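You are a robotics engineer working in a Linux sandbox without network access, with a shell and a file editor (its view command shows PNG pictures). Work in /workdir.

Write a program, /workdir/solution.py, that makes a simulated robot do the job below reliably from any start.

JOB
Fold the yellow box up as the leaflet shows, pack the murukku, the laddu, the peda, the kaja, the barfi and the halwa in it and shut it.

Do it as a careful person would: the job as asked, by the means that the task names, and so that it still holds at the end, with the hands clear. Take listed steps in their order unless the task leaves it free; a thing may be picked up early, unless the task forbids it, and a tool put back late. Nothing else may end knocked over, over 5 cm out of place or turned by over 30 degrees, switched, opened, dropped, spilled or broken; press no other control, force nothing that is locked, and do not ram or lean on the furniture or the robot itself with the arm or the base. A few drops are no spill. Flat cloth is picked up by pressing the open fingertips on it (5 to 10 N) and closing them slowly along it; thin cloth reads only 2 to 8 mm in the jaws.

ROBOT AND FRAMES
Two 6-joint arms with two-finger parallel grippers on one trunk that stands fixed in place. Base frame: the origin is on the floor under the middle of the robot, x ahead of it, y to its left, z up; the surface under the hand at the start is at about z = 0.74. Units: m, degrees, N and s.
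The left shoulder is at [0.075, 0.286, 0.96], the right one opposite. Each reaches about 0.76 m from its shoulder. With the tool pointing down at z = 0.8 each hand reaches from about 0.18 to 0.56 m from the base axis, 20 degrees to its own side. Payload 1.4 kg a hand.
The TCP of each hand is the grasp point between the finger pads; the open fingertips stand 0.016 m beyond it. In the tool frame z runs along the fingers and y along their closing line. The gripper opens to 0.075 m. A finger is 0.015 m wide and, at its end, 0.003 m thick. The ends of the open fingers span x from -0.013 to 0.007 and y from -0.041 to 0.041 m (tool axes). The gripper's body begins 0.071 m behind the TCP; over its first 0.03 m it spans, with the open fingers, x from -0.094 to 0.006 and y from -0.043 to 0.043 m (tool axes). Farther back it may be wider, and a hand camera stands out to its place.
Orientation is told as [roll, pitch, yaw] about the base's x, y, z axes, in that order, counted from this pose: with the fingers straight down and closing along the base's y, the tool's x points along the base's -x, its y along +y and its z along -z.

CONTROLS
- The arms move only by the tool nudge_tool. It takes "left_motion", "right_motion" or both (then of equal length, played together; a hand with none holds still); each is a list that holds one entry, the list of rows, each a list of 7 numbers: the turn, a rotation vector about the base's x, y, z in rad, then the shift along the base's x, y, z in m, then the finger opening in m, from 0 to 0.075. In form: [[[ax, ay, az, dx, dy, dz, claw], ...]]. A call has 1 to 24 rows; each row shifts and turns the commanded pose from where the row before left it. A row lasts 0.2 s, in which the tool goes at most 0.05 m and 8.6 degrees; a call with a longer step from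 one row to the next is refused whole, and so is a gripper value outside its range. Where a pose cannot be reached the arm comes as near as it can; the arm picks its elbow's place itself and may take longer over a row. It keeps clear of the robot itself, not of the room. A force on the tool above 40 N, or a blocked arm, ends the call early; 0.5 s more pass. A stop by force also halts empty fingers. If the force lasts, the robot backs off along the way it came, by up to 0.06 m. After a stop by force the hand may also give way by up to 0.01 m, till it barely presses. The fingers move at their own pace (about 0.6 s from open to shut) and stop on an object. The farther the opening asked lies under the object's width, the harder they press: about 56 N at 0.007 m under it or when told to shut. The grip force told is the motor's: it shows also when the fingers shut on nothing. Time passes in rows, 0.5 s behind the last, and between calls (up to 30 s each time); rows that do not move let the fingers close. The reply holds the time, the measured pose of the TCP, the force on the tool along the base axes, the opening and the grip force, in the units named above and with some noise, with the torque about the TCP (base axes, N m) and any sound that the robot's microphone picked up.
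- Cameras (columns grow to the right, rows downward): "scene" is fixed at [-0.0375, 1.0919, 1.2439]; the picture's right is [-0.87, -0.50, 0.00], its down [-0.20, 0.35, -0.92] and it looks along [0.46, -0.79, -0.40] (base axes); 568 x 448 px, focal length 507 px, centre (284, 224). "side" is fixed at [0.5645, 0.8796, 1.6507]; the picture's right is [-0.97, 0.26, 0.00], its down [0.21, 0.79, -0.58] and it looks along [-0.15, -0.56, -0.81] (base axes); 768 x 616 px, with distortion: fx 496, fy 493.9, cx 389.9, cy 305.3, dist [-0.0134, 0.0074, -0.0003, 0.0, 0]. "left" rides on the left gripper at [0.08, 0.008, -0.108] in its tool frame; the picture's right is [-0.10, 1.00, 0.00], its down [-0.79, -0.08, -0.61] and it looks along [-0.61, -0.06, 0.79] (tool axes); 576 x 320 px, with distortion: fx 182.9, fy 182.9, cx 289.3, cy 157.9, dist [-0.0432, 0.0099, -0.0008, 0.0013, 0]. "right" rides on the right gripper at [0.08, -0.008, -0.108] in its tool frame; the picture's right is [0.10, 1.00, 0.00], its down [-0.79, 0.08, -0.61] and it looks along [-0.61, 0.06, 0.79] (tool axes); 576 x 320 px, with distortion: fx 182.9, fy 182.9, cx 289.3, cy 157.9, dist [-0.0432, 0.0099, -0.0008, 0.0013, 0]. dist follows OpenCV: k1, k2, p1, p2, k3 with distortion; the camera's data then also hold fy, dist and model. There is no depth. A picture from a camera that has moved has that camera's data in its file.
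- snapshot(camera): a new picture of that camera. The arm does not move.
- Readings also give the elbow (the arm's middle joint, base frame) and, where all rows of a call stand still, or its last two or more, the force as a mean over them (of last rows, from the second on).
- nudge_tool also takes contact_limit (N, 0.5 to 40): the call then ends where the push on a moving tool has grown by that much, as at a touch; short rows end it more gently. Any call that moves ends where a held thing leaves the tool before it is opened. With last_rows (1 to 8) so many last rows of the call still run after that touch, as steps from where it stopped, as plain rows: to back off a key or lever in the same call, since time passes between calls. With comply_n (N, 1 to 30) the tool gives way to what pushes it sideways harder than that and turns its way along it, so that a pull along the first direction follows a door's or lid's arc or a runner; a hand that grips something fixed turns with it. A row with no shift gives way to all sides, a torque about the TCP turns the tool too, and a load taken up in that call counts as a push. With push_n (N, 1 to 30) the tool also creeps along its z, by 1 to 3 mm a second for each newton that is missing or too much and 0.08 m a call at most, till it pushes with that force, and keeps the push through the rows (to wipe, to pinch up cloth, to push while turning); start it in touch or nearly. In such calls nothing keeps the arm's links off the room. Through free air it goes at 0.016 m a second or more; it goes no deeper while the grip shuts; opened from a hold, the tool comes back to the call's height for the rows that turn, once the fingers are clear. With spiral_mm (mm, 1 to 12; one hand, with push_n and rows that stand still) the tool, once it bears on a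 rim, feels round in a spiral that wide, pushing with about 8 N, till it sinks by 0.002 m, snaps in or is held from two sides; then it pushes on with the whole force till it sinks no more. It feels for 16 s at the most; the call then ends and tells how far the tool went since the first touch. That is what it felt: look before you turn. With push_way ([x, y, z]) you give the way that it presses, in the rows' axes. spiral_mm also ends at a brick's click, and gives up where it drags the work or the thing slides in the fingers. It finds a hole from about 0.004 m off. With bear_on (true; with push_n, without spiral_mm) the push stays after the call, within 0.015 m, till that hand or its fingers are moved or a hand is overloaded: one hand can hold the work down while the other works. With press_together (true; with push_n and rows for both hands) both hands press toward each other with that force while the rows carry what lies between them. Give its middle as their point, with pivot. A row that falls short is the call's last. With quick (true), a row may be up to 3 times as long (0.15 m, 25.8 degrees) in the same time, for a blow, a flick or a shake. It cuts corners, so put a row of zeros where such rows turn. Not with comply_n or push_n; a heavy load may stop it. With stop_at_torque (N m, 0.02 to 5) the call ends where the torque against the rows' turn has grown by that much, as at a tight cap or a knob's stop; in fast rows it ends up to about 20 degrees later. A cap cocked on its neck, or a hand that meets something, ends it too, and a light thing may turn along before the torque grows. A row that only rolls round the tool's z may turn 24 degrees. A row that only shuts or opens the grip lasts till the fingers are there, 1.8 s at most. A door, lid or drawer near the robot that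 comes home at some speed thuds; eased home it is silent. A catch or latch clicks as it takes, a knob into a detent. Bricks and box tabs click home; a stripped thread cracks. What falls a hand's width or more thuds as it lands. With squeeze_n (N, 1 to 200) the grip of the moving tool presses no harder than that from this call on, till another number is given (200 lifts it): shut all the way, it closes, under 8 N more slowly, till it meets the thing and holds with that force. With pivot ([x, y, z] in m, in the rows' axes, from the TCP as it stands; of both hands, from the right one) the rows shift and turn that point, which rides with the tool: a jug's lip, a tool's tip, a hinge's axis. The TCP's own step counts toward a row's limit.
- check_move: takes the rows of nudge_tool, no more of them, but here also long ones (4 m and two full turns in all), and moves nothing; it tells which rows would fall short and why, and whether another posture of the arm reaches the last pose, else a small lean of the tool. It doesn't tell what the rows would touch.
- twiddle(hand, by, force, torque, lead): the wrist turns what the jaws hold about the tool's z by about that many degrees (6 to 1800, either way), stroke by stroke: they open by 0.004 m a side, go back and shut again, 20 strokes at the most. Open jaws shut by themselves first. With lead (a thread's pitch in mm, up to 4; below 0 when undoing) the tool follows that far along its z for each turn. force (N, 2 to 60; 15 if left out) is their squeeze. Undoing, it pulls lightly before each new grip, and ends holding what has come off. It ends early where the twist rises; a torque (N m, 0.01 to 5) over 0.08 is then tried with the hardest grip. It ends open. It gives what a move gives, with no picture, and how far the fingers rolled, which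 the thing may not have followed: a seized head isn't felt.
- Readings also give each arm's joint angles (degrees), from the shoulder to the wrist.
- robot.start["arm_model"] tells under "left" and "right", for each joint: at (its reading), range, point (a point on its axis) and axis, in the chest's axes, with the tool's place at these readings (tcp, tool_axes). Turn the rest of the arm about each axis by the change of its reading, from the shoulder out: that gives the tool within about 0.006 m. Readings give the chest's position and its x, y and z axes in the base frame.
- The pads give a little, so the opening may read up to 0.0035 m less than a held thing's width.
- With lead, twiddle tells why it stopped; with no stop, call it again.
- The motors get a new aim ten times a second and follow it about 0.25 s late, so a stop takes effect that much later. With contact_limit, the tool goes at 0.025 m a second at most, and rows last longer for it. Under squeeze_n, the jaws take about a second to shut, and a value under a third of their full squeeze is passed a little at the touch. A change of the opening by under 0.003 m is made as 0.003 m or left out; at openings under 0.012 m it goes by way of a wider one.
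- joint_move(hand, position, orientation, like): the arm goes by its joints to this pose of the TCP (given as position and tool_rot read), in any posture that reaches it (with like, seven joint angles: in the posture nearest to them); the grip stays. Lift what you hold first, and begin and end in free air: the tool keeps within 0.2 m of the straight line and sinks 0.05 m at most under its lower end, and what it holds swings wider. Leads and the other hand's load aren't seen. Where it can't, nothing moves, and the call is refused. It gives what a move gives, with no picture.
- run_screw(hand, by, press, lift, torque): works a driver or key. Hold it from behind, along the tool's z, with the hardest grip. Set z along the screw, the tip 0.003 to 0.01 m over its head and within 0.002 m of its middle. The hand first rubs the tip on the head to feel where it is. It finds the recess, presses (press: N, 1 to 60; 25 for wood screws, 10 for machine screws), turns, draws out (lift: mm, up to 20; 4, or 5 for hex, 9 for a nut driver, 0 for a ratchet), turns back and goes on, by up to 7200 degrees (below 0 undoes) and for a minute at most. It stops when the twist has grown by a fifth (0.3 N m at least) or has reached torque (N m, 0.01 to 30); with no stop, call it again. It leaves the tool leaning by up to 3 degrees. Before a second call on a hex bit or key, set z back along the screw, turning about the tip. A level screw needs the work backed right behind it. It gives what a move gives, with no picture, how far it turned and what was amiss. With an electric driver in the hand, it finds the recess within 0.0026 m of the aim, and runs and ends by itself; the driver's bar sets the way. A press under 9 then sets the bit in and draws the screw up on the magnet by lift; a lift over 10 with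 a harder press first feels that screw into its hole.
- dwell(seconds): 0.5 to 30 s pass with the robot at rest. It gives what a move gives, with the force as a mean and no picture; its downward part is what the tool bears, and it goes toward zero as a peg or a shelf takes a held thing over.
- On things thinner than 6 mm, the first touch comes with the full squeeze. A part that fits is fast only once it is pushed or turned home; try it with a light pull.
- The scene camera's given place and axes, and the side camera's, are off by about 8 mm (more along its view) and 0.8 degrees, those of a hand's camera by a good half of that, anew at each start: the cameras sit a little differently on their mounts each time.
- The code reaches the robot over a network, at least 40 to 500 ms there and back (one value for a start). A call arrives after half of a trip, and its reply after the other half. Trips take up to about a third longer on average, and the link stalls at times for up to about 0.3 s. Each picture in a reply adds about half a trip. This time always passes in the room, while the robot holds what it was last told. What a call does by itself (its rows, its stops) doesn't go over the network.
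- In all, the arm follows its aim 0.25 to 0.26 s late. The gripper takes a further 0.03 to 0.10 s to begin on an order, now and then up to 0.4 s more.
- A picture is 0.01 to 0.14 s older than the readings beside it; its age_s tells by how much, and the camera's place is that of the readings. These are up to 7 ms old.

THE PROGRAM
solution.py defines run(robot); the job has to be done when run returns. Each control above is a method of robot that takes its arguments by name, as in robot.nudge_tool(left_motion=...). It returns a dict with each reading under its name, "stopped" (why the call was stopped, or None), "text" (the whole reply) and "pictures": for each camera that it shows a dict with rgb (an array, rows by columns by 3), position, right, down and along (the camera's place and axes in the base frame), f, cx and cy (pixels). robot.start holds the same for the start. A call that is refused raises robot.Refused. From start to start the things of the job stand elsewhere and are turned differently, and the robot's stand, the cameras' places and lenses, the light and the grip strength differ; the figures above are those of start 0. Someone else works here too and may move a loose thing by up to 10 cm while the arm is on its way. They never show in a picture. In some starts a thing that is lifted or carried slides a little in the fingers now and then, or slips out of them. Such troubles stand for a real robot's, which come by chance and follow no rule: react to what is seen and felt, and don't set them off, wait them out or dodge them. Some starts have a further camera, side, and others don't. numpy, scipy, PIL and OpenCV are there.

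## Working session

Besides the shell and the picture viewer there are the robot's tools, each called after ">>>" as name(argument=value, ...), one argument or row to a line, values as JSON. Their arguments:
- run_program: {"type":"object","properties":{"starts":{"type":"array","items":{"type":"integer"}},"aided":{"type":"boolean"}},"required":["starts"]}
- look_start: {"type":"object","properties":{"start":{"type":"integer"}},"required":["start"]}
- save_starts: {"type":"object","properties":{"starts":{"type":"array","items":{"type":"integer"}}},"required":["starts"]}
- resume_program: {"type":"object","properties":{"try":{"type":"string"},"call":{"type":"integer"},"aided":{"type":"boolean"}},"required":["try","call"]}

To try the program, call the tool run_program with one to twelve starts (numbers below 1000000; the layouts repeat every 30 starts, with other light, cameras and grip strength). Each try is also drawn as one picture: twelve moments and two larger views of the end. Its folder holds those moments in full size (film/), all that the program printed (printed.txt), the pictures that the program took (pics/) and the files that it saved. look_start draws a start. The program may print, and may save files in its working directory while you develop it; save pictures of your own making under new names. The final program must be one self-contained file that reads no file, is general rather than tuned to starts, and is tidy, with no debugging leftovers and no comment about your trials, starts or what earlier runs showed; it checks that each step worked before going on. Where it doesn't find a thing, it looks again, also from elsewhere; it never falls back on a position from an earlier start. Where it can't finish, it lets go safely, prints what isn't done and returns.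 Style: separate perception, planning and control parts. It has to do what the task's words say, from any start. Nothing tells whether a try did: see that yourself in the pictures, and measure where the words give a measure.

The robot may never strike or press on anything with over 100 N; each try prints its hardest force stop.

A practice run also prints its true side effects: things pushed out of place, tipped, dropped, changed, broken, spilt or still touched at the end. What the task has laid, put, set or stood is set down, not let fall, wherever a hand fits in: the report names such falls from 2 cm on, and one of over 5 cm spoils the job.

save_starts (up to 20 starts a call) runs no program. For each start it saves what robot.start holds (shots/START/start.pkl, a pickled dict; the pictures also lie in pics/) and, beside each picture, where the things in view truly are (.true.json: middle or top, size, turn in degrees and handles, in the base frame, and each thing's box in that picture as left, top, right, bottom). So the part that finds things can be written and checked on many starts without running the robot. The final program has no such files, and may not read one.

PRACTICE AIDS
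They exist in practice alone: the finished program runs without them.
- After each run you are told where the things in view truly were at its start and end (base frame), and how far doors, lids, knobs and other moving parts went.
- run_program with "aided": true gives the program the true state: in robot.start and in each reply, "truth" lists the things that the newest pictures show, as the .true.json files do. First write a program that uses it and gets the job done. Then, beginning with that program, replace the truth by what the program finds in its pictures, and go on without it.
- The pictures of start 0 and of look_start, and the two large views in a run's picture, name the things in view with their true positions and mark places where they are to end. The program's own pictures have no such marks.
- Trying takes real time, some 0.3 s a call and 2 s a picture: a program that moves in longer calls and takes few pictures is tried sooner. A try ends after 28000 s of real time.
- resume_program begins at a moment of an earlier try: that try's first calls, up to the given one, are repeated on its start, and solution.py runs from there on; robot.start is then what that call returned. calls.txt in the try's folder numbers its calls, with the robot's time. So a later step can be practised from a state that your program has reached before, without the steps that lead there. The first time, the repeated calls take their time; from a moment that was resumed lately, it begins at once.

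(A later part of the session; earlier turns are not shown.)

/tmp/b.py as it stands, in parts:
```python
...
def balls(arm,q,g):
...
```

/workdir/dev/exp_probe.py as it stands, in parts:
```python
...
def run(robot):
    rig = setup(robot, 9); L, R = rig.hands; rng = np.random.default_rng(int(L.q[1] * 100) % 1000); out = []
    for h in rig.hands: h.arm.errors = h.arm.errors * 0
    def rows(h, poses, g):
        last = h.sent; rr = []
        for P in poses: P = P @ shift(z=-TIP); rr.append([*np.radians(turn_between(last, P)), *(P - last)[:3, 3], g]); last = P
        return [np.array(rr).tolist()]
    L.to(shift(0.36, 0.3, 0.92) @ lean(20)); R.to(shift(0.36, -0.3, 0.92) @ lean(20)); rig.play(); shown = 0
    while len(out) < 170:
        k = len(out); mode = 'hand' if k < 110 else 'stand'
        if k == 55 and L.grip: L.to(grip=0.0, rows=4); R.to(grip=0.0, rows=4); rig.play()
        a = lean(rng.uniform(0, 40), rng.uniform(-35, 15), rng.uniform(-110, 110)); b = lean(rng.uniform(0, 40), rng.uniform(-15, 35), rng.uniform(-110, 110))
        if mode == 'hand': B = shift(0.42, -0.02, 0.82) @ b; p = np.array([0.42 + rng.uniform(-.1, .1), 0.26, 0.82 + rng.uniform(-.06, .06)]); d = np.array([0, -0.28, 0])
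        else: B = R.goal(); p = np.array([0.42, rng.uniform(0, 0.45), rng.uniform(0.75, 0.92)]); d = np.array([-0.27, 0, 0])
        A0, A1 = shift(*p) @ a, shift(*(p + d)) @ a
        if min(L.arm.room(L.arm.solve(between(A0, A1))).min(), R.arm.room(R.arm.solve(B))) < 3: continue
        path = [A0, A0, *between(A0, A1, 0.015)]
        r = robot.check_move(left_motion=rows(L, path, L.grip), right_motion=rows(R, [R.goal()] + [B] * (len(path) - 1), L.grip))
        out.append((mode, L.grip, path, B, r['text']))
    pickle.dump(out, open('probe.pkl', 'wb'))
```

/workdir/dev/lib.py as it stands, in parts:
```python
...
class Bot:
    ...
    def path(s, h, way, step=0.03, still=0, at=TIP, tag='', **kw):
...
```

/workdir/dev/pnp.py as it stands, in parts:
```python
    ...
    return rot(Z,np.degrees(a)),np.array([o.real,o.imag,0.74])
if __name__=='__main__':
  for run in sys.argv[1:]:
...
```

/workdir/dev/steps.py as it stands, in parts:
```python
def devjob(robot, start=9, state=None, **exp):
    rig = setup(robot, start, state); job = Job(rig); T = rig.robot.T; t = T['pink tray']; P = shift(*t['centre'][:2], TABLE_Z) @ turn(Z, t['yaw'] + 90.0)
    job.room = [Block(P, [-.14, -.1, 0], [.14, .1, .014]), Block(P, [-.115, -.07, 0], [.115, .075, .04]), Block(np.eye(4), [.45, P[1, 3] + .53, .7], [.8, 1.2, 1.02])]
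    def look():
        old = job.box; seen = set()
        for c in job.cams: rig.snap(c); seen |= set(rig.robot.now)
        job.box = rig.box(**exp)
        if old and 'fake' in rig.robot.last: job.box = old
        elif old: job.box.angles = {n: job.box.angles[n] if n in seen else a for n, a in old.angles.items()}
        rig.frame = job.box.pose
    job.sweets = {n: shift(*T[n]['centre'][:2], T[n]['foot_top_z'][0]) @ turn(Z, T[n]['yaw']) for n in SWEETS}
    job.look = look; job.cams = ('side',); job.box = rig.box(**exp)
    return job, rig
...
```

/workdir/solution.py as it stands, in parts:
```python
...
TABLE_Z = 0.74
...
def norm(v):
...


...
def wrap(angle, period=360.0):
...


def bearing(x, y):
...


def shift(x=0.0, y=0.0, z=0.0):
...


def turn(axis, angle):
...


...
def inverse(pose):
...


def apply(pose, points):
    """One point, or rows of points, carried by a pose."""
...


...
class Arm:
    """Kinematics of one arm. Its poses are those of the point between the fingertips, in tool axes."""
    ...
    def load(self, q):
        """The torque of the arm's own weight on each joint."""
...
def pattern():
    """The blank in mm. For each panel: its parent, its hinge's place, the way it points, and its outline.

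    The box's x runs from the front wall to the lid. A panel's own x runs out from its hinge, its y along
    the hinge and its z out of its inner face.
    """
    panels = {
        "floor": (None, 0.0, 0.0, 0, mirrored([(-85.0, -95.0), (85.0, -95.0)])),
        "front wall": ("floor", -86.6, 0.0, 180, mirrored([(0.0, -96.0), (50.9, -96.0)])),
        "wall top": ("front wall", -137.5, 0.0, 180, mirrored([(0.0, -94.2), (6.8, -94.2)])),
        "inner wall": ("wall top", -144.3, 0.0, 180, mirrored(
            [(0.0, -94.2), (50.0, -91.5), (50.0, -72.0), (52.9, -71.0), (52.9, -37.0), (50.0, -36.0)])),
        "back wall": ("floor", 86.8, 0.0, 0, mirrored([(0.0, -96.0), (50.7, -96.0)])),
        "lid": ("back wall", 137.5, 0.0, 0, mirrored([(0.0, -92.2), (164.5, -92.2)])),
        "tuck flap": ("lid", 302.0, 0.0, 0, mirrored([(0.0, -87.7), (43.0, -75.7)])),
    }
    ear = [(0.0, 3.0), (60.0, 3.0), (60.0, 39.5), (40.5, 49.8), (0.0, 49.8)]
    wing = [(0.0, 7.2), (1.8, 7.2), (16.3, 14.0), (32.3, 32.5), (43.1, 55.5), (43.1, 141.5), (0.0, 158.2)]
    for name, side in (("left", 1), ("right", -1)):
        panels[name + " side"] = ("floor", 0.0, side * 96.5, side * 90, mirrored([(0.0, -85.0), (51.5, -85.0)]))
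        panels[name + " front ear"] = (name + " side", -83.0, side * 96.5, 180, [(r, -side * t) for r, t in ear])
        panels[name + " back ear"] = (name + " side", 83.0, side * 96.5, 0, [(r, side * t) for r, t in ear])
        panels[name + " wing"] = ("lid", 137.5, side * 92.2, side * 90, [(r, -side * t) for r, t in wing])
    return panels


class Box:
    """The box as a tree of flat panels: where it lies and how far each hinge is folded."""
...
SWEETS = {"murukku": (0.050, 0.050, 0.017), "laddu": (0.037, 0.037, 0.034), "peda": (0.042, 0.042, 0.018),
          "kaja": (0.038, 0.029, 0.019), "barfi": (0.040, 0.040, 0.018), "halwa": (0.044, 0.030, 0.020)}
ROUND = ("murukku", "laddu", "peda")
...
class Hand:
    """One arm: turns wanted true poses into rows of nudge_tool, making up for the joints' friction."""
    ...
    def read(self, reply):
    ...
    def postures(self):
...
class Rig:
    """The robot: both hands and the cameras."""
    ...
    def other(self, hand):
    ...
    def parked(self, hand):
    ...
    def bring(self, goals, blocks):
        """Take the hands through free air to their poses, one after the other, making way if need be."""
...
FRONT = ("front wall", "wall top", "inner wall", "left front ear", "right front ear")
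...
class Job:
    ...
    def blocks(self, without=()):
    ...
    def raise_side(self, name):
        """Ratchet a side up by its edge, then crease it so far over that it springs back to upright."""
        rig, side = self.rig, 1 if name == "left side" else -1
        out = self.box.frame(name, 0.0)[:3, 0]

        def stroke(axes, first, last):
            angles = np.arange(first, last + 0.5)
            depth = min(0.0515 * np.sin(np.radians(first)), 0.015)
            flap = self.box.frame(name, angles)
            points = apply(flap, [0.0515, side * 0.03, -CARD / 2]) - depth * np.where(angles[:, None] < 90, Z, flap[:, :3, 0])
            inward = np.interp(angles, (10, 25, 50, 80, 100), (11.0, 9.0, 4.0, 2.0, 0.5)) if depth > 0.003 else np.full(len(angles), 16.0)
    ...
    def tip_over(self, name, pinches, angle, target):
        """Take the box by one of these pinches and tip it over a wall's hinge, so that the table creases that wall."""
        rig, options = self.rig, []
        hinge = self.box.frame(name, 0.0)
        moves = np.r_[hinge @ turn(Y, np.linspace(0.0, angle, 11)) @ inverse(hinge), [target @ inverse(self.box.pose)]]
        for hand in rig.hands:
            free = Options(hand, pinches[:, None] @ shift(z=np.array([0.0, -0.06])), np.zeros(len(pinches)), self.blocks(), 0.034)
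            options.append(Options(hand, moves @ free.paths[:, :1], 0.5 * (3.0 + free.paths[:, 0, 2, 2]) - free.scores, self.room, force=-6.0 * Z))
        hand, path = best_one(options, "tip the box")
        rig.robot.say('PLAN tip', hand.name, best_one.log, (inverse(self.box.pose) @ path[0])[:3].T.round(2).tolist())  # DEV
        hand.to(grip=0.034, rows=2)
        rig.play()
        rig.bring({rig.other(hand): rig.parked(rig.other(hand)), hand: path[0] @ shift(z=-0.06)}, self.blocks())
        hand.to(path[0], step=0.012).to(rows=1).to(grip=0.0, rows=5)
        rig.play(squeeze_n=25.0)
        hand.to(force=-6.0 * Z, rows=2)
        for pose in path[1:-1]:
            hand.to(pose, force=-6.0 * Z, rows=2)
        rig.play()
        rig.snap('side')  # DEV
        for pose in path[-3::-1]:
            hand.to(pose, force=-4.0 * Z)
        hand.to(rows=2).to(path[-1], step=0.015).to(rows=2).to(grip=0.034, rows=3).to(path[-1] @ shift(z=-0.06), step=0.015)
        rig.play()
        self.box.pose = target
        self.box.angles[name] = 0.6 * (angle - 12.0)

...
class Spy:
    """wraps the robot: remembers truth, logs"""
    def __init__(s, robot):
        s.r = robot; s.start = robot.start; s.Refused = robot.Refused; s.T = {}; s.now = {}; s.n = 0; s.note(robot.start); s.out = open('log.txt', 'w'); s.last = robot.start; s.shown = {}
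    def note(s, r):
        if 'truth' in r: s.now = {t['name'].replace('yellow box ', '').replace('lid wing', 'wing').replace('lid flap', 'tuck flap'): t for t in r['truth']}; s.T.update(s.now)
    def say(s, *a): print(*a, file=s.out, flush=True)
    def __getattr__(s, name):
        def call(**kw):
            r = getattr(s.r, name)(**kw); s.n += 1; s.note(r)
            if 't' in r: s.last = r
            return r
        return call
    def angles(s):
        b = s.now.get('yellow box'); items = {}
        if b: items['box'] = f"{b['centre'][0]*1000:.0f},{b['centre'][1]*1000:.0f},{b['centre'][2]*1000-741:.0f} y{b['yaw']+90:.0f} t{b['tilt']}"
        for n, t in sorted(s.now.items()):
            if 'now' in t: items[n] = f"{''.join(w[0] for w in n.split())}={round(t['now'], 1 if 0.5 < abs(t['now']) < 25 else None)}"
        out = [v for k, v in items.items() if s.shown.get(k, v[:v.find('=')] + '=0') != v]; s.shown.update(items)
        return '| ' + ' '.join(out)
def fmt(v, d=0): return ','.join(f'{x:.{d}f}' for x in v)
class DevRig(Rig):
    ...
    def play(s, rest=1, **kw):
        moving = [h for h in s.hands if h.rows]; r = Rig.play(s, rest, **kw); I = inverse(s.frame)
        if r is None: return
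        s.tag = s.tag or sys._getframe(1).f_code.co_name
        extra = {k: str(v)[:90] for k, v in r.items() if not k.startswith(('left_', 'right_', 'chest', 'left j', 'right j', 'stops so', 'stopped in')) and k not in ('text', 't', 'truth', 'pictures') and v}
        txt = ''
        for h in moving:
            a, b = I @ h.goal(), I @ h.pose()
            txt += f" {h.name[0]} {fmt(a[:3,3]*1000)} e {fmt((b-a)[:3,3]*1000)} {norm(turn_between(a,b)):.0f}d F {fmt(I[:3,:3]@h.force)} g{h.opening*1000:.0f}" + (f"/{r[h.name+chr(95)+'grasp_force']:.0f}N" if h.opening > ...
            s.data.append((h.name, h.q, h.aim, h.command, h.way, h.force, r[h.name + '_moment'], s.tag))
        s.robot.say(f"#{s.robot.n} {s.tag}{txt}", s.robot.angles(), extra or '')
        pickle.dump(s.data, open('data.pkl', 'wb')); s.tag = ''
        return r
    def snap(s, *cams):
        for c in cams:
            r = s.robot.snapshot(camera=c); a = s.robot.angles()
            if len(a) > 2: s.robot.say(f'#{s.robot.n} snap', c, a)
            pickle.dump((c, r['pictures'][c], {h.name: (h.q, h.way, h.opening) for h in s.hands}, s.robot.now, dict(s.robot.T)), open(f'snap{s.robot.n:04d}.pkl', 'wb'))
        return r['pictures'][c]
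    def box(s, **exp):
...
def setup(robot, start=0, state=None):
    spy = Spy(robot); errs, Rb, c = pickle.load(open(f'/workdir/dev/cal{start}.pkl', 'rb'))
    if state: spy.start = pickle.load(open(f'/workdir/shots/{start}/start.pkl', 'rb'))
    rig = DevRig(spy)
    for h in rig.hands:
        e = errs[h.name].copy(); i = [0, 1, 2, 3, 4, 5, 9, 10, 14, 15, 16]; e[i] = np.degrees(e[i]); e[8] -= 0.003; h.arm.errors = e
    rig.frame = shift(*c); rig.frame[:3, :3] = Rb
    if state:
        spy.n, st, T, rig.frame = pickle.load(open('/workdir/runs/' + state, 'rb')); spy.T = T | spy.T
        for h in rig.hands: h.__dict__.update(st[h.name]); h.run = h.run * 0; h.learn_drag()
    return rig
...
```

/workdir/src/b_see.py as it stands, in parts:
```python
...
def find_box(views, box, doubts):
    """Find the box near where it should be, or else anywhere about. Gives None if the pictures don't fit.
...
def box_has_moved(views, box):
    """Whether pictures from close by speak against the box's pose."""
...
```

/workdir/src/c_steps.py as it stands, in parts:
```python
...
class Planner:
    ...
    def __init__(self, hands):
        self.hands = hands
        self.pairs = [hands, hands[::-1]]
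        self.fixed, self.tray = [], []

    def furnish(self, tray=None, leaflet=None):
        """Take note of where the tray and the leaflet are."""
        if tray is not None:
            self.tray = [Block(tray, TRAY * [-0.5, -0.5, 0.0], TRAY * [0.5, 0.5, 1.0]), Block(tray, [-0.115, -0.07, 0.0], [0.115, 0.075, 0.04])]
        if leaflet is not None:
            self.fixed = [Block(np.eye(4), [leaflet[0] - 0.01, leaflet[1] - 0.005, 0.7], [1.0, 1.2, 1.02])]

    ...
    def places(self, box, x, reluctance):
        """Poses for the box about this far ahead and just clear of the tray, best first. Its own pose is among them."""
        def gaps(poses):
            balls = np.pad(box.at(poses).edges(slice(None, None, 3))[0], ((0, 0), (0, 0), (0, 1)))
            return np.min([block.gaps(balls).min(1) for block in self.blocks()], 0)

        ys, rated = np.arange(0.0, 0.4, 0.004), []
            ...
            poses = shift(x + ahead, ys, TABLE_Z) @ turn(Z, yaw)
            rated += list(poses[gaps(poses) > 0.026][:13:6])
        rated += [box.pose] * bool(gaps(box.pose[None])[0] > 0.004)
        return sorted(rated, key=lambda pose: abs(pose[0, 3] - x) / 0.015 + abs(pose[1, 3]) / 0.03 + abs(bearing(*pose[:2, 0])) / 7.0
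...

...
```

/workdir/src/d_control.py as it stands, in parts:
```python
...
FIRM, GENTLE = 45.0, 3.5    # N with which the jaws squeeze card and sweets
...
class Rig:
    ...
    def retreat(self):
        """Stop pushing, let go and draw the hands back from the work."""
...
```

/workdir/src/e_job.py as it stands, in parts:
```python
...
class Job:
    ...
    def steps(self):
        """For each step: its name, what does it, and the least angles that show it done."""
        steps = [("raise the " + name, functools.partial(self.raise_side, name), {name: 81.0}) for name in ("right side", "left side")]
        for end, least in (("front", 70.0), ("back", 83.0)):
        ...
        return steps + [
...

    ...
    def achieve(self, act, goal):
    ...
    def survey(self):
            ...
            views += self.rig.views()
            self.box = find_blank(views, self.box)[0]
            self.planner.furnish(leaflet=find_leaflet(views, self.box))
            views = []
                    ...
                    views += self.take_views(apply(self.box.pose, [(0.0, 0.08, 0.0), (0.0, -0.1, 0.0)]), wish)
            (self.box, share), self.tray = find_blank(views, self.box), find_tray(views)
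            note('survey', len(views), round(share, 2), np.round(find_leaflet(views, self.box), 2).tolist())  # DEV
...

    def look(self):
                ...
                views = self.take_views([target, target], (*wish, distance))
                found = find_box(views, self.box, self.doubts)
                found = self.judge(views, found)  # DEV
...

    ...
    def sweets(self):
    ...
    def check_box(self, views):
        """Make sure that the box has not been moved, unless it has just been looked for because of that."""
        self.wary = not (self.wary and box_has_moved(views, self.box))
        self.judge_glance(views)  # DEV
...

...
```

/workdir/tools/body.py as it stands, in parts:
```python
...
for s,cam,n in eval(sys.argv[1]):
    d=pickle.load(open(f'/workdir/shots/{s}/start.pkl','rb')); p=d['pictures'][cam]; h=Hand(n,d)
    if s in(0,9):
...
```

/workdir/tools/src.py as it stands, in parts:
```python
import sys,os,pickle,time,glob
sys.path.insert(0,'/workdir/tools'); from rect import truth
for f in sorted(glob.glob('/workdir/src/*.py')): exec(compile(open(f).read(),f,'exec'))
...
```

```bash
cd /workdir && mkdir -p old/dev && mv dev/exp_*.py dev/devtools.py dev/steps.py old/dev/ && cat > dev/devtools.py <<'E'
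import pickle, sys, time, os, traceback
np.set_printoptions(precision=1, suppress=True, linewidth=220, legacy='1.25')
KEY = {n: ''.join(w[0] for w in n.split()) for n in Box.PANELS}
def fmt(v, d=0): return ','.join(f'{x:.{d}f}'.replace('-0', '0') if abs(x) < .5 and d == 0 else f'{x:.{d}f}' for x in v)
def xyw(P): return np.array([P[0, 3] * 1000, P[1, 3] * 1000, bearing(*P[:2, 0])])
class Spy:
    """wraps the robot: remembers truth, logs"""
    def __init__(s, robot):
        s.r = robot; s.start = robot.start; s.Refused = robot.Refused; s.T = {}; s.now = {}; s.n = 0; s.note(robot.start); s.out = open('log.txt', 'w'); s.last = robot.start; s.shown = {}; s.t0 = time.time()
    def note(s, r, keep=False):
        if 'truth' in r: s.now = (s.now if keep else {}) | {t['name'].replace('yellow box ', '').replace('lid wing', 'wing').replace('lid flap', 'tuck flap'): t for t in r['truth']}; s.T.update(s.now)
    def say(s, *a): print(*a, file=s.out, flush=True)
    def __getattr__(s, name):
        def call(**kw):
            r = getattr(s.r, name)(**kw); s.n += 1; s.note(r, name == 'snapshot')
            if 't' in r: s.last = r
            return r
        return call
    def pose(s):
        b = s.now.get('yellow box')
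        if b: return shift(*b['centre'][:2], TABLE_Z) @ turn(Z, b['yaw'] + 90.0)
        f, k = s.now.get('left side'), s.now.get('right side')
        if f and k: f, k = np.array(f['pivot']), np.array(k['pivot']); return shift(*(f + k)[:2] / 2, TABLE_Z) @ turn(Z, bearing(*(f - k)[:2]) - 90)
    def angles(s):
        b = s.now.get('yellow box'); items = {}
        if b: items['box'] = f"{b['centre'][0]*1000:.0f},{b['centre'][1]*1000:.0f},{b['yaw']+90:.0f}" + (f" t{b['tilt']}" if b['tilt'] else '')
        for n, t in sorted(s.now.items()):
            if 'now' in t: items[n] = f"{KEY.get(n, n)}={round(t['now'])}"
        out = [v for k, v in items.items() if s.shown.get(k, v[:v.find('=')] + '=0') != v]; s.shown.update(items)
        return '| ' + ' '.join(out)
class DevRig(Rig):
    tag = ''; job = None
    def play(s, rest=1, squeeze=FIRM):
        moving = [h for h in s.hands if h.rows]; tag = s.tag or sys._getframe(1).f_code.co_name; s.tag = ''
        try: heard = Rig.play(s, rest, squeeze)
        except Failure as e: s.robot.say(f'#{s.robot.n} STOP {tag}', str(e)[:200], s.robot.angles()); raise
        I = inverse(s.job.frame); txt = ''
        for h in moving:
            a, b = I @ h.goal(), I @ h.pose()
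            txt += f" {h.name[0]} {fmt(a[:3,3]*1000)} e {fmt((b-a)[:3,3]*1000)} F {fmt(I[:3,:3]@h.force)}" + (f" g{h.opening*1000:.0f}" if h.opening > .001 else '')
        s.robot.say(f"#{s.robot.n} {tag}{txt}", s.robot.angles(), heard)
        return heard
    def view(s, hand, reply=None):
        reply = reply or s.robot.snapshot(camera=hand.name); v = Rig.view(s, hand, reply); p = dict(reply['pictures'][hand.name]); p['rgb'] = cv2.imencode('.png', p['rgb'])[1]
        v.raw = (p, copy.copy(hand.arm), hand.way, hand.opening, s.other(hand).postures().true); return v
class DevJob(Job):
    gauge = frame = np.eye(4); trust = False
    def dump(s, kind, views, *more):
        pickle.dump(([v.raw for v in views], s.rig.robot.now, s.truth(), s.gauge, *more), open(f'{kind}{s.rig.robot.n:04d}.pkl', 'wb'))
    def truth(s):
        P = s.rig.robot.pose(); now = s.rig.robot.now
        return (None if P is None else s.gauge @ P), {n: now[n]['now'] for n in Box.PANELS if n in now and 'now' in now[n]}
    def take_views(s, targets, wish):
        s.seen = Job.take_views(s, targets, wish); return s.seen
    def survey(s):
        Job.survey(s); spy = s.rig.robot; s.frame = s.box.pose
        if 'yellow box' in spy.T:
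            spy.now = dict(spy.T); s.gauge = s.box.pose @ inverse(spy.pose()); t = spy.T.get('pink tray')
            spy.say('LOOK box', fmt(xyw(s.box.pose)), 'gauge', fmt(xyw(s.box.pose) - xyw(spy.pose()), 1), 'tray', fmt(xyw(s.tray)), t and fmt((s.tray[:2, 3] - apply(s.gauge, t['centre'])[:2]) * 1000))
        s.save()
    def judge(s, views, found):
        spy = s.rig.robot; P, A = s.truth(); s.dump('look', views, (s.box.pose, s.box.angles), s.doubts); wide, due, shown = find_box.log
        txt = f"#{spy.n} LOOK {'wide ' * wide}{shown.sum():.0f}/{due.sum():.0f}"
        if found:
            e = np.zeros(3) if P is None else xyw(inverse(P) @ found.pose); doubted = [n for d in s.doubts for n in d]
            txt += f" {fmt(xyw(found.pose))} e {fmt(e)} " + ' '.join(f"{KEY[n]}={a:.0f}" + (f"({a - A[n]:+.0f})" if n in A else '') for n, a in found.angles.items() if n in doubted or abs(a - A.get(n, a)) > 4 and n not in FRONT[1:])
            if not s.trust and (norm(e[:2]) > 6 or abs(e[2]) > 3 or any(abs(found.angles[n] - A[n]) > (14 if n in FRONT[1:] or 'wing' in n or 'tuck' in n else 8) for n in A)):
                txt += ' WRONG'; found = Box(found.pose if P is None else P, found.angles | A)
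            s.frame = found.pose
        elif not s.trust and P is not None: txt += ' NONE'; found = Box(P, s.box.angles | A); s.frame = P
        spy.say(txt); return found
    def judge_glance(s, views):
        P, A = s.truth(); s.dump('glance', views, (s.box.pose, s.box.angles))
        s.rig.robot.say(f"#{s.rig.robot.n} {'glance' if s.wary else 'ALARM'}", fmt(box_has_moved.log), '' if P is None else 'true ' + fmt(xyw(inverse(P) @ s.box.pose)))
    def judge_sweets(s, found):
        T = s.rig.robot.now; txt = ''
        if len(found) != 1: s.dump('sweets', s.seen, s.tray, s.sweets())
        for n, (d, p) in found.items():
            txt += f" {n[:3]} {d:.1f}"
            if n in T: txt += f" e {fmt((p[:2, 3] - apply(s.gauge, T[n]['centre'])[:2]) * 1000)}" + ('' if n in ROUND else f",{wrap(bearing(*p[:2, 0]) - T[n]['yaw'], 90 if n == 'barfi' else 180):.0f}")
        s.rig.robot.say(f"#{s.rig.robot.n} SWEETS" + txt)
    def look(s):
        Job.look(s); s.save()
    def attempt(s, act):
        def wrapped():
            try: act()
            except Failure as e: s.rig.robot.say(f'#{s.rig.robot.n} FAIL', str(e)[:120]); raise
        return Job.attempt(s, wrapped)
    def save(s):
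        hands = [{k: v for k, v in h.__dict__.items() if k != 'arm'} | {'arm': h.arm.__dict__} for h in s.rig.hands]
        job = {k: v for k, v in s.__dict__.items() if k not in ('rig', 'planner', 'box', 'seen')}
        pickle.dump((s.rig.robot.n, hands, job, (s.box.pose, s.box.angles), [b.__dict__ for b in s.planner.fixed], s.rig.robot.T), open(f'state{s.rig.robot.n}.pkl', 'wb'))
import copyreg
copyreg.pickle(Arm, lambda a: (dict, (a.__dict__,)))
Arm.__copy__ = lambda a: dict(a.__dict__)
def blank(cls, d): o = cls.__new__(cls); o.__dict__.update(d); return o
def setup(robot, state=None, cls=DevJob):
    global note
    spy = Spy(robot); note = lambda *a: a[0] != 'look' and spy.say('PLAN', *a)
    if not state: rig = DevRig(spy); job = cls(rig)
    else:
        spy.n, hands, fields, box, fixed, T = pickle.load(open('/workdir/runs/' + state, 'rb')); spy.T = T | spy.T
        rig = blank(DevRig, {'robot': spy, 'hands': [blank(Hand, h | {'arm': blank(Arm, h['arm'])}) for h in hands]})
        job = cls(rig); job.__dict__.update(fields); job.box = Box(*box); job.planner.furnish(job.tray); job.planner.fixed = [blank(Block, b) for b in fixed]
    rig.job = job; return job, rig
def whole(robot, state=None, trust=False, upto=99, cls=DevJob, most=1500):
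    job, rig = setup(robot, state, cls); job.trust = trust; spy = rig.robot
    for task, act, goal in ([('find', job.survey, None)] * (not state) + job.steps()[:upto]):
        try: job.achieve(act, goal); spy.say(f"#{spy.n} DONE {task} t={spy.last['t']:.0f} real={time.time() - spy.t0:.0f} cpu={time.process_time():.0f}")
        except Failure as e: spy.say('GAVE UP', task, e); print('GAVE UP', task, e); rig.retreat(); break
        except Exception: spy.say('CRASH', traceback.format_exc()[-700:]); print('CRASH', task); return job
        if spy.n > most: break
    with contextlib.suppress(Failure): rig.bring({h: h.parked() for h in rig.hands}, job.planner.blocks(job.box))
    return job
E
cat > tools/exp.sh <<'E'
#!/bin/bash
# exp.sh < body : builds a dev solution.py
cd /workdir; cat > dev/exp.py; cat src/[a-e]_*.py dev/devtools.py dev/exp.py > solution.py; python3 -c "exec(compile(open('solution.py').read(),'solution.py','exec'))"
E
cat > tools/dry.py <<'E'
"""dry run against a perfect fake robot: dry.py start..."""
import sys,os,pickle,glob,time
os.environ['OMP_NUM_THREADS']=os.environ['OPENBLAS_NUM_THREADS']='1'
sys.path.insert(0,'/workdir/tools'); from rect import truth
for f in sorted(glob.glob('/workdir/src/[a-e]_*.py'))+['/workdir/dev/devtools.py']: exec(compile(open(f).read(),f,'exec'))
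class Fake:
    Refused=RuntimeError
    def __init__(f,s): f.start=pickle.load(open(f'/workdir/shots/{s}/start.pkl','rb')); f.s=s; f.t=0
    def nudge_tool(f,**kw):
        f.t+=.5+.2*len((kw.get('left_motion') or kw.get('right_motion'))[0]); return {'stopped':None,'t':f.t,'fake':1,'heard':'click click'*(kw['squeeze_n']==50)}
_read=Hand.read
def rd(h,r):
    if 'fake' in r: h.q=h.aim; h.opening=max(h.grip,getattr(h,'thing',0))
    else: _read(h,r)
Hand.read=rd; Hand.learn_drag=lambda h:None; Hand.pose=Hand.goal
DevRig.view=lambda s,h,r=None:None
_pick,_put=pick,put
def pick(rig,h,p): h.thing=.035; _pick(rig,h,p)
def put(rig,h,p): _put(rig,h,p); h.thing=0
find_sweets=lambda v,t,known:{n:(1,p) for n,p in known.items()}
class DryJob(DevJob):
    def survey(s):
        T=truth(s.rig.robot.r.s); b=T['yellow box']; box=Box(shift(*b['centre'][:2],.74)@turn(Z,b['yaw']+90))
        S=[n for n in SWEETS if n in T]; t=T.get('pink tray'); G={n:((k//2-1)*.085,.045-.09*(k%2)) for k,n in enumerate(SWEETS)}
        tray=shift(*t['centre'][:2],.74)@turn(Z,wrap(t['yaw']+90,180)) if t else shift(*np.mean([np.array(T[n]['centre'][:2])-G[n] for n in S],0),.74)
        s.loose={n:shift(*T[n]['centre'][:2],TRAY_Z)@turn(Z,T[n].get('yaw',90)) if n in T else tray@shift(*G[n],.004)@turn(Z,90) for n in SWEETS}
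        g=globals(); g['find_blank']=lambda v,b:(box,1.); g['find_tray']=lambda v:tray; g['find_leaflet']=lambda v,b:(tray[0,3]+.04,tray[1,3]+.52)
        g['find_box']=lambda v,b,d:b; g['box_has_moved']=lambda v,b:False; Job.survey(s)
    def judge(s,v,f): s.frame=f.pose; s.rig.robot.say('LOOK',fmt(xyw(f.pose))); return f
    judge_glance=judge_sweets=lambda s,v:None
    save=lambda s:None
if __name__=='__main__':
    for s in map(int,sys.argv[1:]):
        os.makedirs(f'/tmp/dry/{s}',exist_ok=True); os.chdir(f'/tmp/dry/{s}'); t=time.time(); F=Fake(s); job=whole(F,cls=DryJob); L=open('log.txt').read().splitlines()
        print(s,'calls',job.rig.robot.n,'t',round(F.t),'cpu',round(time.time()-t),' '.join(dict.fromkeys(l[5:] for l in L if l.startswith('LOOK'))),flush=True)
E
timeout 550 python3 tools/dry.py 9; grep -A12 -E "CRASH" /tmp/dry/9/log.txt;  grep -E "FAIL|DONE" /tmp/dry/9/log.txt | head -30
```

```text
9 calls 292 t 684 cpu 54 365,140,0 420,108,0 365,124,0 445,88,0 340,88,0
#11 DONE find t=25 real=2 cpu=3
#41 DONE raise the right side t=87 real=6 cpu=6
#65 DONE raise the left side t=134 real=7 cpu=7
#85 DONE fold the right front ear t=181 real=12 cpu=13
#98 DONE fold the left front ear t=211 real=13 cpu=14
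#118 DONE fold the right back ear t=255 real=17 cpu=17
#132 DONE fold the left back ear t=285 real=18 cpu=19
#172 DONE roll the front wall over t=377 real=22 cpu=22
#189 DONE raise the back wall t=421 real=23 cpu=24
#203 DONE fold the wings t=462 real=34 cpu=34
#213 DONE fold the tuck flap t=493 real=36 cpu=36
#258 DONE pack the sweets t=610 real=50 cpu=50
#290 DONE shut the lid t=677 real=54 cpu=54
```

```bash
cd /workdir && python3 - <<'E'
s=open('/workdir/src/c_steps.py').read()
s=s.replace('''            return np.min([block.gaps(balls).min(1) for block in self.blocks()], 0)
''','''            beside = np.where(balls[..., 2] < TABLE_Z + 0.045, balls[..., 1] - self.tray_edge, 1.0)
            return np.min([beside] + [block.gaps(balls) for block in self.fixed], (0, 2))
''')
s=s.replace('''        self.fixed, self.tray = [], []
''','''        self.fixed, self.tray, self.tray_edge = [], [], None
''')
s=s.replace('''        if leaflet is not None:''','''            self.tray_edge = apply(tray, TRAY * [[-0.5, 0.5, 0.0], [0.5, 0.5, 0.0]])[:, 1].max()
        if leaflet is not None:''')
s=s.replace("gaps(poses) > 0.026","gaps(poses) > 0.022").replace("gaps(box.pose[None])[0] > 0.004","gaps(box.pose[None])[0] > 0.0")
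open('/workdir/src/c_steps.py','w').write(s)
E
(timeout 280 python3 tools/dry.py 1 3 > /tmp/d1.txt &  timeout 280 python3 tools/dry.py 0 2 > /tmp/d2.txt; wait); cat /tmp/d1.txt /tmp/d2.txt | uniq -c
tools/exp.sh <<'E'
def run(robot): whole(robot, most=700)
E
```

```text
      1 1 calls 292 t 692 cpu 37 365,232,0 420,220,0 365,220,0 445,220,0 340,184,0
      1 3 calls 290 t 689 cpu 46 365,184,0 420,168,0 365,168,0 445,168,0 340,132,0
      1 0 calls 295 t 692 cpu 56 365,132,0 420,120,0 365,120,0 445,120,0 340,84,0
      1 2 calls 289 t 690 cpu 46 365,188,0 420,176,0 365,176,0 445,176,0 340,136,0
```

>>> run_program(
  starts=[9,1,3,0],
  aided=true,
)

```text
start 9: the program ran to its end; ended at 510 s after 242 calls; force stops 0; side effects: none; picture: runs/049_start9/film.png
truly, at the start (base frame, m): yellow box middle [0.363, 0.128, 0.741], turned -82.0 degrees; murukku middle [0.351, -0.092, 0.753], turned -106.0 degrees; yellow box inside top [0.364, 0.128, 0.743], turned -82.0 degrees; laddu middle [0.349, -0.181, 0.761], turned -99.0 degrees; peda middle [0.437, -0.093, 0.753], turned -92.0 degrees; kaja middle [0.435, -0.183, 0.753], turned -85.0 degrees; barfi middle [0.523, -0.095, 0.753], turned -78.0 degrees; halwa middle [0.521, -0.185, 0.754], turned -71.0 degrees; yellow box right front ear middle [0.267, -0.008, 0.741], turned to -0.0 degrees (shut 90.0, open 0.0); yellow box front wall middle [0.251, 0.113, 0.741], turned to -0.0 degrees (shut 90.0, open 0.0); yellow box wall top middle [0.223, 0.109, 0.741], turned to -0.0 degrees (shut 90.0, open 0.0); yellow box inner wall middle [0.195, 0.105, 0.741], turned to -0.0 degrees (shut 90.0, open 0.0); yellow box right side middle [0.379, 0.006, 0.741], turned to 0.0 degrees (shut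 90.0, open 0.0); pink tray middle [0.436, -0.138, 0.747], turned -91.0 degrees; dishcloth middle [0.356, -0.447, 0.759], its own corners [[0.314, -0.424, 0.741], [0.311, -0.503, 0.747], [0.453, -0.494, 0.742], [0.5, -0.372, 0.741]], 27% lying open; yellow box left front ear middle [0.235, 0.234, 0.741], turned to -0.0 degrees (shut 90.0, open 0.0)
truly, at the end (base frame, m): yellow box middle [0.364, 0.062, 0.742], turned -87.0 degrees; murukku middle [0.36, -0.099, 0.753], turned -110.0 degrees; yellow box inside top [0.365, 0.062, 0.743], turned -87.0 degrees; laddu middle [0.352, -0.189, 0.761], turned -104.0 degrees; peda middle [0.445, -0.106, 0.753], turned -96.0 degrees; kaja middle [0.438, -0.196, 0.753], turned -89.0 degrees; barfi middle [0.53, -0.113, 0.753], turned -82.0 degrees; halwa middle [0.523, -0.202, 0.754], turned -75.0 degrees; dishcloth middle [0.356, -0.447, 0.759], its own corners [[0.314, -0.424, 0.741], [0.311, -0.503, 0.747], [0.453, -0.494, 0.742], [0.5, -0.372, 0.741]], 27% lying open; yellow box left front ear middle [0.246, 0.178, 0.742], turned to 0.3 degrees (shut 90.0, open 0.0); yellow box left side middle [0.358, 0.184, 0.742], turned to 0.0 degrees (shut 90.0, open 0.0); yellow box left back ear middle [0.47, 0.188, 0.742], turned to 0.2 degrees (shut 90.0, open 0.0); pink tray middle [0.442, -0.153, 0.747], turned -96.0 degrees; yellow box right front ear middle [0.257, -0.048, 0.766], turned to -11.9 degrees (shut 90.0, open 0.0); yellow box front wall middle [0.252, 0.057, 0.742], turned to 0.1 degrees (shut 90.0, open 0.0); yellow box wall top middle [0.223, 0.055, 0.742], turned to -0.1 degrees (shut 90.0, open 0.0)
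truly, parts that move: yellow box right front ear turns from 90 (shut) to 0 (open) degrees: -0 at the start, -30.5 to -0 on the way, -11.9 at the end; yellow box front wall turns from 90 (shut) to 0 (open) degrees: -0 at the start, -0 to 0.2 on the way, 0.1 at the end; yellow box wall top turns from 90 (shut) to 0 (open) degrees: -0 at the start, -0.1 to -0 on the way, -0.1 at the end; yellow box inner wall turns from 90 (shut) to 0 (open) degrees: -0 at the start, -0 to -0 on the way, 0 at the end; yellow box right side turns from 90 (shut) to 0 (open) degrees: 0 at the start, 0 to 147.7 on the way, 85.4 at the end; yellow box left front ear turns from 90 (shut) to 0 (open) degrees: -0 at the start, -0 to 0.7 on the way, 0.3 at the end; yellow box left side turns from 90 (shut) to 0 (open) degrees: 0 at the start, 0 to 1 on the way, 0 at the end; yellow box left back ear turns from 90 (shut) to 0 (open) degrees: 0 at the start, 0 to 0.2 on the way, 0.2 at the end
GAVE UP raise the left side it did not work, though tried again and again

start 1: the program ran to its end; ended at 267 s after 150 calls; force stops 0; side effects: snack plate was pushed out of place; picture: runs/049_start1/film.png
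truly, at the start (base frame, m): yellow box middle [0.296, 0.237, 0.741], turned -68.0 degrees; murukku middle [0.344, 0.005, 0.753], turned -105.0 degrees; yellow box inside top [0.298, 0.238, 0.743], turned -68.0 degrees; laddu middle [0.344, -0.085, 0.761], turned -98.0 degrees; peda middle [0.43, 0.005, 0.753], turned -91.0 degrees; kaja middle [0.43, -0.085, 0.753], turned -84.0 degrees; barfi middle [0.516, 0.005, 0.753], turned -77.0 degrees; halwa middle [0.516, -0.085, 0.754], turned -70.0 degrees; yellow box right side middle [0.341, 0.123, 0.741], turned to 0.0 degrees (shut 90.0, open 0.0); yellow box right back ear middle [0.445, 0.165, 0.741], turned to 0.0 degrees (shut 90.0, open 0.0); yellow box back wall middle [0.401, 0.278, 0.741], turned to -0.0 degrees (shut 90.0, open 0.0); yellow box right front ear middle [0.237, 0.082, 0.741], turned to -0.0 degrees (shut 90.0, open 0.0); yellow box front wall middle [0.192, 0.196, 0.741], turned to -0.0 degrees (shut 90.0, open 0.0); yellow box wall top middle [0.165, 0.185, 0.741], turned to -0.0 degrees (shut 90.0, open 0.0); yellow box right lid wing middle [0.545, 0.215, 0.741], turned to 0.0 degrees (shut 90.0, open 0.0); dishcloth middle [0.356, -0.347, 0.759], its own corners [[0.314, -0.324, 0.741], [0.311, -0.403, 0.747], [0.453, -0.394, 0.742], [0.5, -0.272, 0.741]], 27% lying open
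truly, at the end (base frame, m): yellow box middle [0.373, 0.265, 0.742], turned -82.0 degrees; murukku middle [0.318, 0.05, 0.753], turned -116.0 degrees; yellow box inside top [0.375, 0.265, 0.743], turned -82.0 degrees; laddu middle [0.32, -0.027, 0.761], turned -102.0 degrees; peda middle [0.412, 0.057, 0.753], turned -94.0 degrees; kaja middle [0.406, -0.033, 0.753], turned -88.0 degrees; barfi middle [0.498, 0.052, 0.753], turned -80.0 degrees; halwa middle [0.492, -0.038, 0.754], turned -74.0 degrees; dishcloth middle [0.356, -0.347, 0.759], its own corners [[0.314, -0.324, 0.741], [0.311, -0.403, 0.747], [0.453, -0.394, 0.742], [0.5, -0.272, 0.741]], 27% lying open; yellow box left front ear middle [0.244, 0.369, 0.742], turned to 0.1 degrees (shut 90.0, open 0.0); yellow box left side middle [0.355, 0.386, 0.742], turned to 0.0 degrees (shut 90.0, open 0.0); yellow box front wall middle [0.262, 0.249, 0.742], turned to 0.0 degrees (shut 90.0, open 0.0); yellow box wall top middle [0.233, 0.245, 0.742], turned to -0.0 degrees (shut 90.0, open 0.0); yellow box inner wall middle [0.205, 0.24, 0.742], turned to -0.0 degrees (shut 90.0, open 0.0); yellow box left back ear middle [0.466, 0.402, 0.742], turned to 0.1 degrees (shut 90.0, open 0.0); yellow box back wall middle [0.484, 0.281, 0.742], turned to 0.0 degrees (shut 90.0, open 0.0)
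truly, parts that move: yellow box right side turns from 90 (shut) to 0 (open) degrees: 0 at the start, 0 to 58.7 on the way, 30.5 at the end; yellow box right back ear turns from 90 (shut) to 0 (open) degrees: 0 at the start, 0 to 0.1 on the way, 0.1 at the end; yellow box back wall turns from 90 (shut) to 0 (open) degrees: -0 at the start, -0 to -0 on the way, 0 at the end; yellow box right front ear turns from 90 (shut) to 0 (open) degrees: -0 at the start, -0 to 2.6 on the way, 1.2 at the end; yellow box front wall turns from 90 (shut) to 0 (open) degrees: -0 at the start, -0 to 0.1 on the way, 0 at the end; yellow box wall top turns from 90 (shut) to 0 (open) degrees: -0 at the start, -0 to -0 on the way, -0 at the end; yellow box right lid wing turns from 90 (shut) to 0 (open) degrees: 0 at the start, 0 to 0 on the way, 0 at the end; yellow box left side turns from 90 (shut) to 0 (open) degrees: 0 at the start, 0 to 0 on the way, 0 at the end
Trying again: the move was stopped: stopped in row 4 (right hand): the arm was blocked; the commanded pose is now the measured one
Trying again: the hands have no room, wherever the box lies
Trying again: the hands have no room, wherever the box lies
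Trying again: the hands have no room, wherever the box lies
Trying again: the hands have no room, wherever the box lies
GAVE UP raise the right side it did not work, though tried again and again

start 3: the program ran to its end; ended at 347 s after 163 calls; force stops 1, the hardest at 40 N; side effects: none; picture: runs/049_start3/film.png
truly, at the start (base frame, m): yellow box middle [0.392, 0.19, 0.741], turned -76.0 degrees; murukku middle [0.463, -0.043, 0.753], turned -106.0 degrees; yellow box inside top [0.394, 0.191, 0.743], turned -76.0 degrees; laddu middle [0.461, -0.133, 0.761], turned -99.0 degrees; peda middle [0.549, -0.045, 0.753], turned -92.0 degrees; kaja middle [0.547, -0.135, 0.753], turned -85.0 degrees; barfi middle [0.635, -0.047, 0.753], turned -78.0 degrees; halwa middle [0.633, -0.137, 0.754], turned -71.0 degrees; yellow box front wall middle [0.283, 0.163, 0.741], turned to -0.0 degrees (shut 90.0, open 0.0); yellow box wall top middle [0.255, 0.156, 0.741], turned to -0.0 degrees (shut 90.0, open 0.0); yellow box right front ear middle [0.313, 0.044, 0.741], turned to -0.0 degrees (shut 90.0, open 0.0); yellow box inner wall middle [0.228, 0.149, 0.741], turned to -0.0 degrees (shut 90.0, open 0.0); yellow box right side middle [0.422, 0.072, 0.741], turned to 0.0 degrees (shut 90.0, open 0.0); yellow box left front ear middle [0.253, 0.281, 0.741], turned to -0.0 degrees (shut 90.0, open 0.0); yellow box left side middle [0.362, 0.309, 0.741], turned to 0.0 degrees (shut 90.0, open 0.0); yellow box back wall middle [0.501, 0.218, 0.741], turned to -0.0 degrees (shut 90.0, open 0.0)
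truly, at the end (base frame, m): yellow box middle [0.366, 0.172, 0.742], turned -88.0 degrees; murukku middle [0.463, -0.043, 0.753], turned -106.0 degrees; yellow box inside top [0.368, 0.172, 0.743], turned -88.0 degrees; laddu middle [0.461, -0.133, 0.761], turned -99.0 degrees; peda middle [0.549, -0.045, 0.753], turned -92.0 degrees; kaja middle [0.547, -0.135, 0.753], turned -85.0 degrees; barfi middle [0.635, -0.047, 0.753], turned -78.0 degrees; halwa middle [0.633, -0.137, 0.754], turned -71.0 degrees; yellow box left front ear middle [0.249, 0.289, 0.742], turned to 0.1 degrees (shut 90.0, open 0.0); yellow box left side middle [0.361, 0.294, 0.742], turned to 0.0 degrees (shut 90.0, open 0.0); dishcloth middle [0.456, -0.397, 0.759], its own corners [[0.414, -0.374, 0.741], [0.411, -0.453, 0.747], [0.553, -0.444, 0.742], [0.6, -0.322, 0.741]], 27% lying open; yellow box left back ear middle [0.473, 0.298, 0.742], turned to 0.2 degrees (shut 90.0, open 0.0); yellow box front wall middle [0.254, 0.167, 0.742], turned to 0.0 degrees (shut 90.0, open 0.0); yellow box wall top middle [0.225, 0.166, 0.742], turned to -0.0 degrees (shut 90.0, open 0.0); yellow box inner wall middle [0.197, 0.165, 0.741], turned to -0.0 degrees (shut 90.0, open 0.0); yellow box back wall middle [0.478, 0.176, 0.741], turned to -0.0 degrees (shut 90.0, open 0.0)
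truly, parts that move: yellow box front wall turns from 90 (shut) to 0 (open) degrees: -0 at the start, -0 to 0.2 on the way, 0 at the end; yellow box wall top turns from 90 (shut) to 0 (open) degrees: -0 at the start, -0 to -0 on the way, -0 at the end; yellow box right front ear turns from 90 (shut) to 0 (open) degrees: -0 at the start, -0 to 0.1 on the way, 0.1 at the end; yellow box inner wall turns from 90 (shut) to 0 (open) degrees: -0 at the start, -0 to -0 on the way, -0 at the end; yellow box right side turns from 90 (shut) to 0 (open) degrees: 0 at the start, -0.1 to 0.9 on the way, 0.9 at the end; yellow box left front ear turns from 90 (shut) to 0 (open) degrees: -0 at the start, -0 to 0.1 on the way, 0.1 at the end; yellow box left side turns from 90 (shut) to 0 (open) degrees: 0 at the start, 0 to 0.1 on the way, 0 at the end; yellow box back wall turns from 90 (shut) to 0 (open) degrees: -0 at the start, -0 to -0 on the way, -0 at the end
Trying again: the move was stopped: stopped in row 17 (left hand): the force on the tool passed its limit at 40 N (the readings are from after the stop); the commanded pose is now the measured one
GAVE UP raise the right side it did not work, though tried again and again

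start 0: the program ran to its end; ended at 496 s after 233 calls; force stops 1, the hardest at 40 N; side effects: none; picture: runs/049_start0/film.png
truly, at the start (base frame, m): yellow box middle [0.322, 0.145, 0.741], turned -96.0 degrees; murukku middle [0.346, -0.096, 0.753], turned -106.0 degrees; yellow box inside top [0.323, 0.144, 0.743], turned -96.0 degrees; laddu middle [0.344, -0.186, 0.761], turned -99.0 degrees; peda middle [0.432, -0.097, 0.753], turned -92.0 degrees; kaja middle [0.43, -0.187, 0.753], turned -85.0 degrees; barfi middle [0.518, -0.099, 0.753], turned -78.0 degrees; halwa middle [0.516, -0.189, 0.754], turned -71.0 degrees; yellow box right side middle [0.309, 0.023, 0.741], turned to 0.0 degrees (shut 90.0, open 0.0); pink tray middle [0.431, -0.142, 0.747], turned -91.0 degrees; yellow box right front ear middle [0.197, 0.035, 0.741], turned to -0.0 degrees (shut 90.0, open 0.0); yellow box front wall middle [0.21, 0.156, 0.741], turned to -0.0 degrees (shut 90.0, open 0.0); yellow box wall top middle [0.181, 0.159, 0.741], turned to -0.0 degrees (shut 90.0, open 0.0); yellow box inner wall middle [0.153, 0.162, 0.741], turned to -0.0 degrees (shut 90.0, open 0.0); yellow box right back ear middle [0.42, 0.012, 0.741], turned to 0.0 degrees (shut 90.0, open 0.0); dishcloth middle [0.356, -0.447, 0.759], its own corners [[0.314, -0.424, 0.741], [0.311, -0.503, 0.747], [0.453, -0.494, 0.742], [0.5, -0.372, 0.741]], 27% lying open
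truly, at the end (base frame, m): yellow box middle [0.367, 0.083, 0.742], turned -89.0 degrees; murukku middle [0.347, -0.096, 0.753], turned -107.0 degrees; yellow box inside top [0.368, 0.083, 0.743], turned -89.0 degrees; laddu middle [0.344, -0.186, 0.761], turned -100.0 degrees; peda middle [0.433, -0.098, 0.753], turned -93.0 degrees; kaja middle [0.43, -0.188, 0.753], turned -86.0 degrees; barfi middle [0.519, -0.101, 0.753], turned -79.0 degrees; halwa middle [0.516, -0.191, 0.754], turned -72.0 degrees; dishcloth middle [0.356, -0.447, 0.759], its own corners [[0.314, -0.424, 0.741], [0.311, -0.503, 0.747], [0.453, -0.494, 0.742], [0.5, -0.372, 0.741]], 27% lying open; yellow box left front ear middle [0.252, 0.202, 0.742], turned to 0.1 degrees (shut 90.0, open 0.0); yellow box left side middle [0.364, 0.205, 0.742], turned to 0.3 degrees (shut 90.0, open 0.0); yellow box left back ear middle [0.476, 0.207, 0.742], turned to 0.2 degrees (shut 90.0, open 0.0); pink tray middle [0.432, -0.144, 0.747], turned -92.0 degrees; yellow box front wall middle [0.255, 0.08, 0.742], turned to 0.0 degrees (shut 90.0, open 0.0); yellow box wall top middle [0.226, 0.08, 0.742], turned to -0.1 degrees (shut 90.0, open 0.0); snack box leaflet middle [0.594, 0.604, 0.873], turned -88.0 degrees
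truly, parts that move: yellow box right side turns from 90 (shut) to 0 (open) degrees: 0 at the start, 0 to 145.5 on the way, 83.5 at the end; yellow box right front ear turns from 90 (shut) to 0 (open) degrees: -0 at the start, -24.6 to -0 on the way, -8.6 at the end; yellow box front wall turns from 90 (shut) to 0 (open) degrees: -0 at the start, -0 to 0.1 on the way, 0 at the end; yellow box wall top turns from 90 (shut) to 0 (open) degrees: -0 at the start, -0.1 to -0 on the way, -0.1 at the end; yellow box inner wall turns from 90 (shut) to 0 (open) degrees: -0 at the start, -0 to -0 on the way, 0 at the end; yellow box right back ear turns from 90 (shut) to 0 (open) degrees: 0 at the start, -24.5 to 0 on the way, -8.6 at the end; yellow box left side turns from 90 (shut) to 0 (open) degrees: 0 at the start, 0 to 1.2 on the way, 0.3 at the end; yellow box left front ear turns from 90 (shut) to 0 (open) degrees: -0 at the start, -0 to 0.2 on the way, 0.1 at the end
Trying again: the move was stopped: stopped in row 16 (right hand): the force on the tool passed its limit at 40 N (the readings are from after the stop); the commanded pose is now the measured one
GAVE UP raise the left side it did not work, though tried again and again
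```

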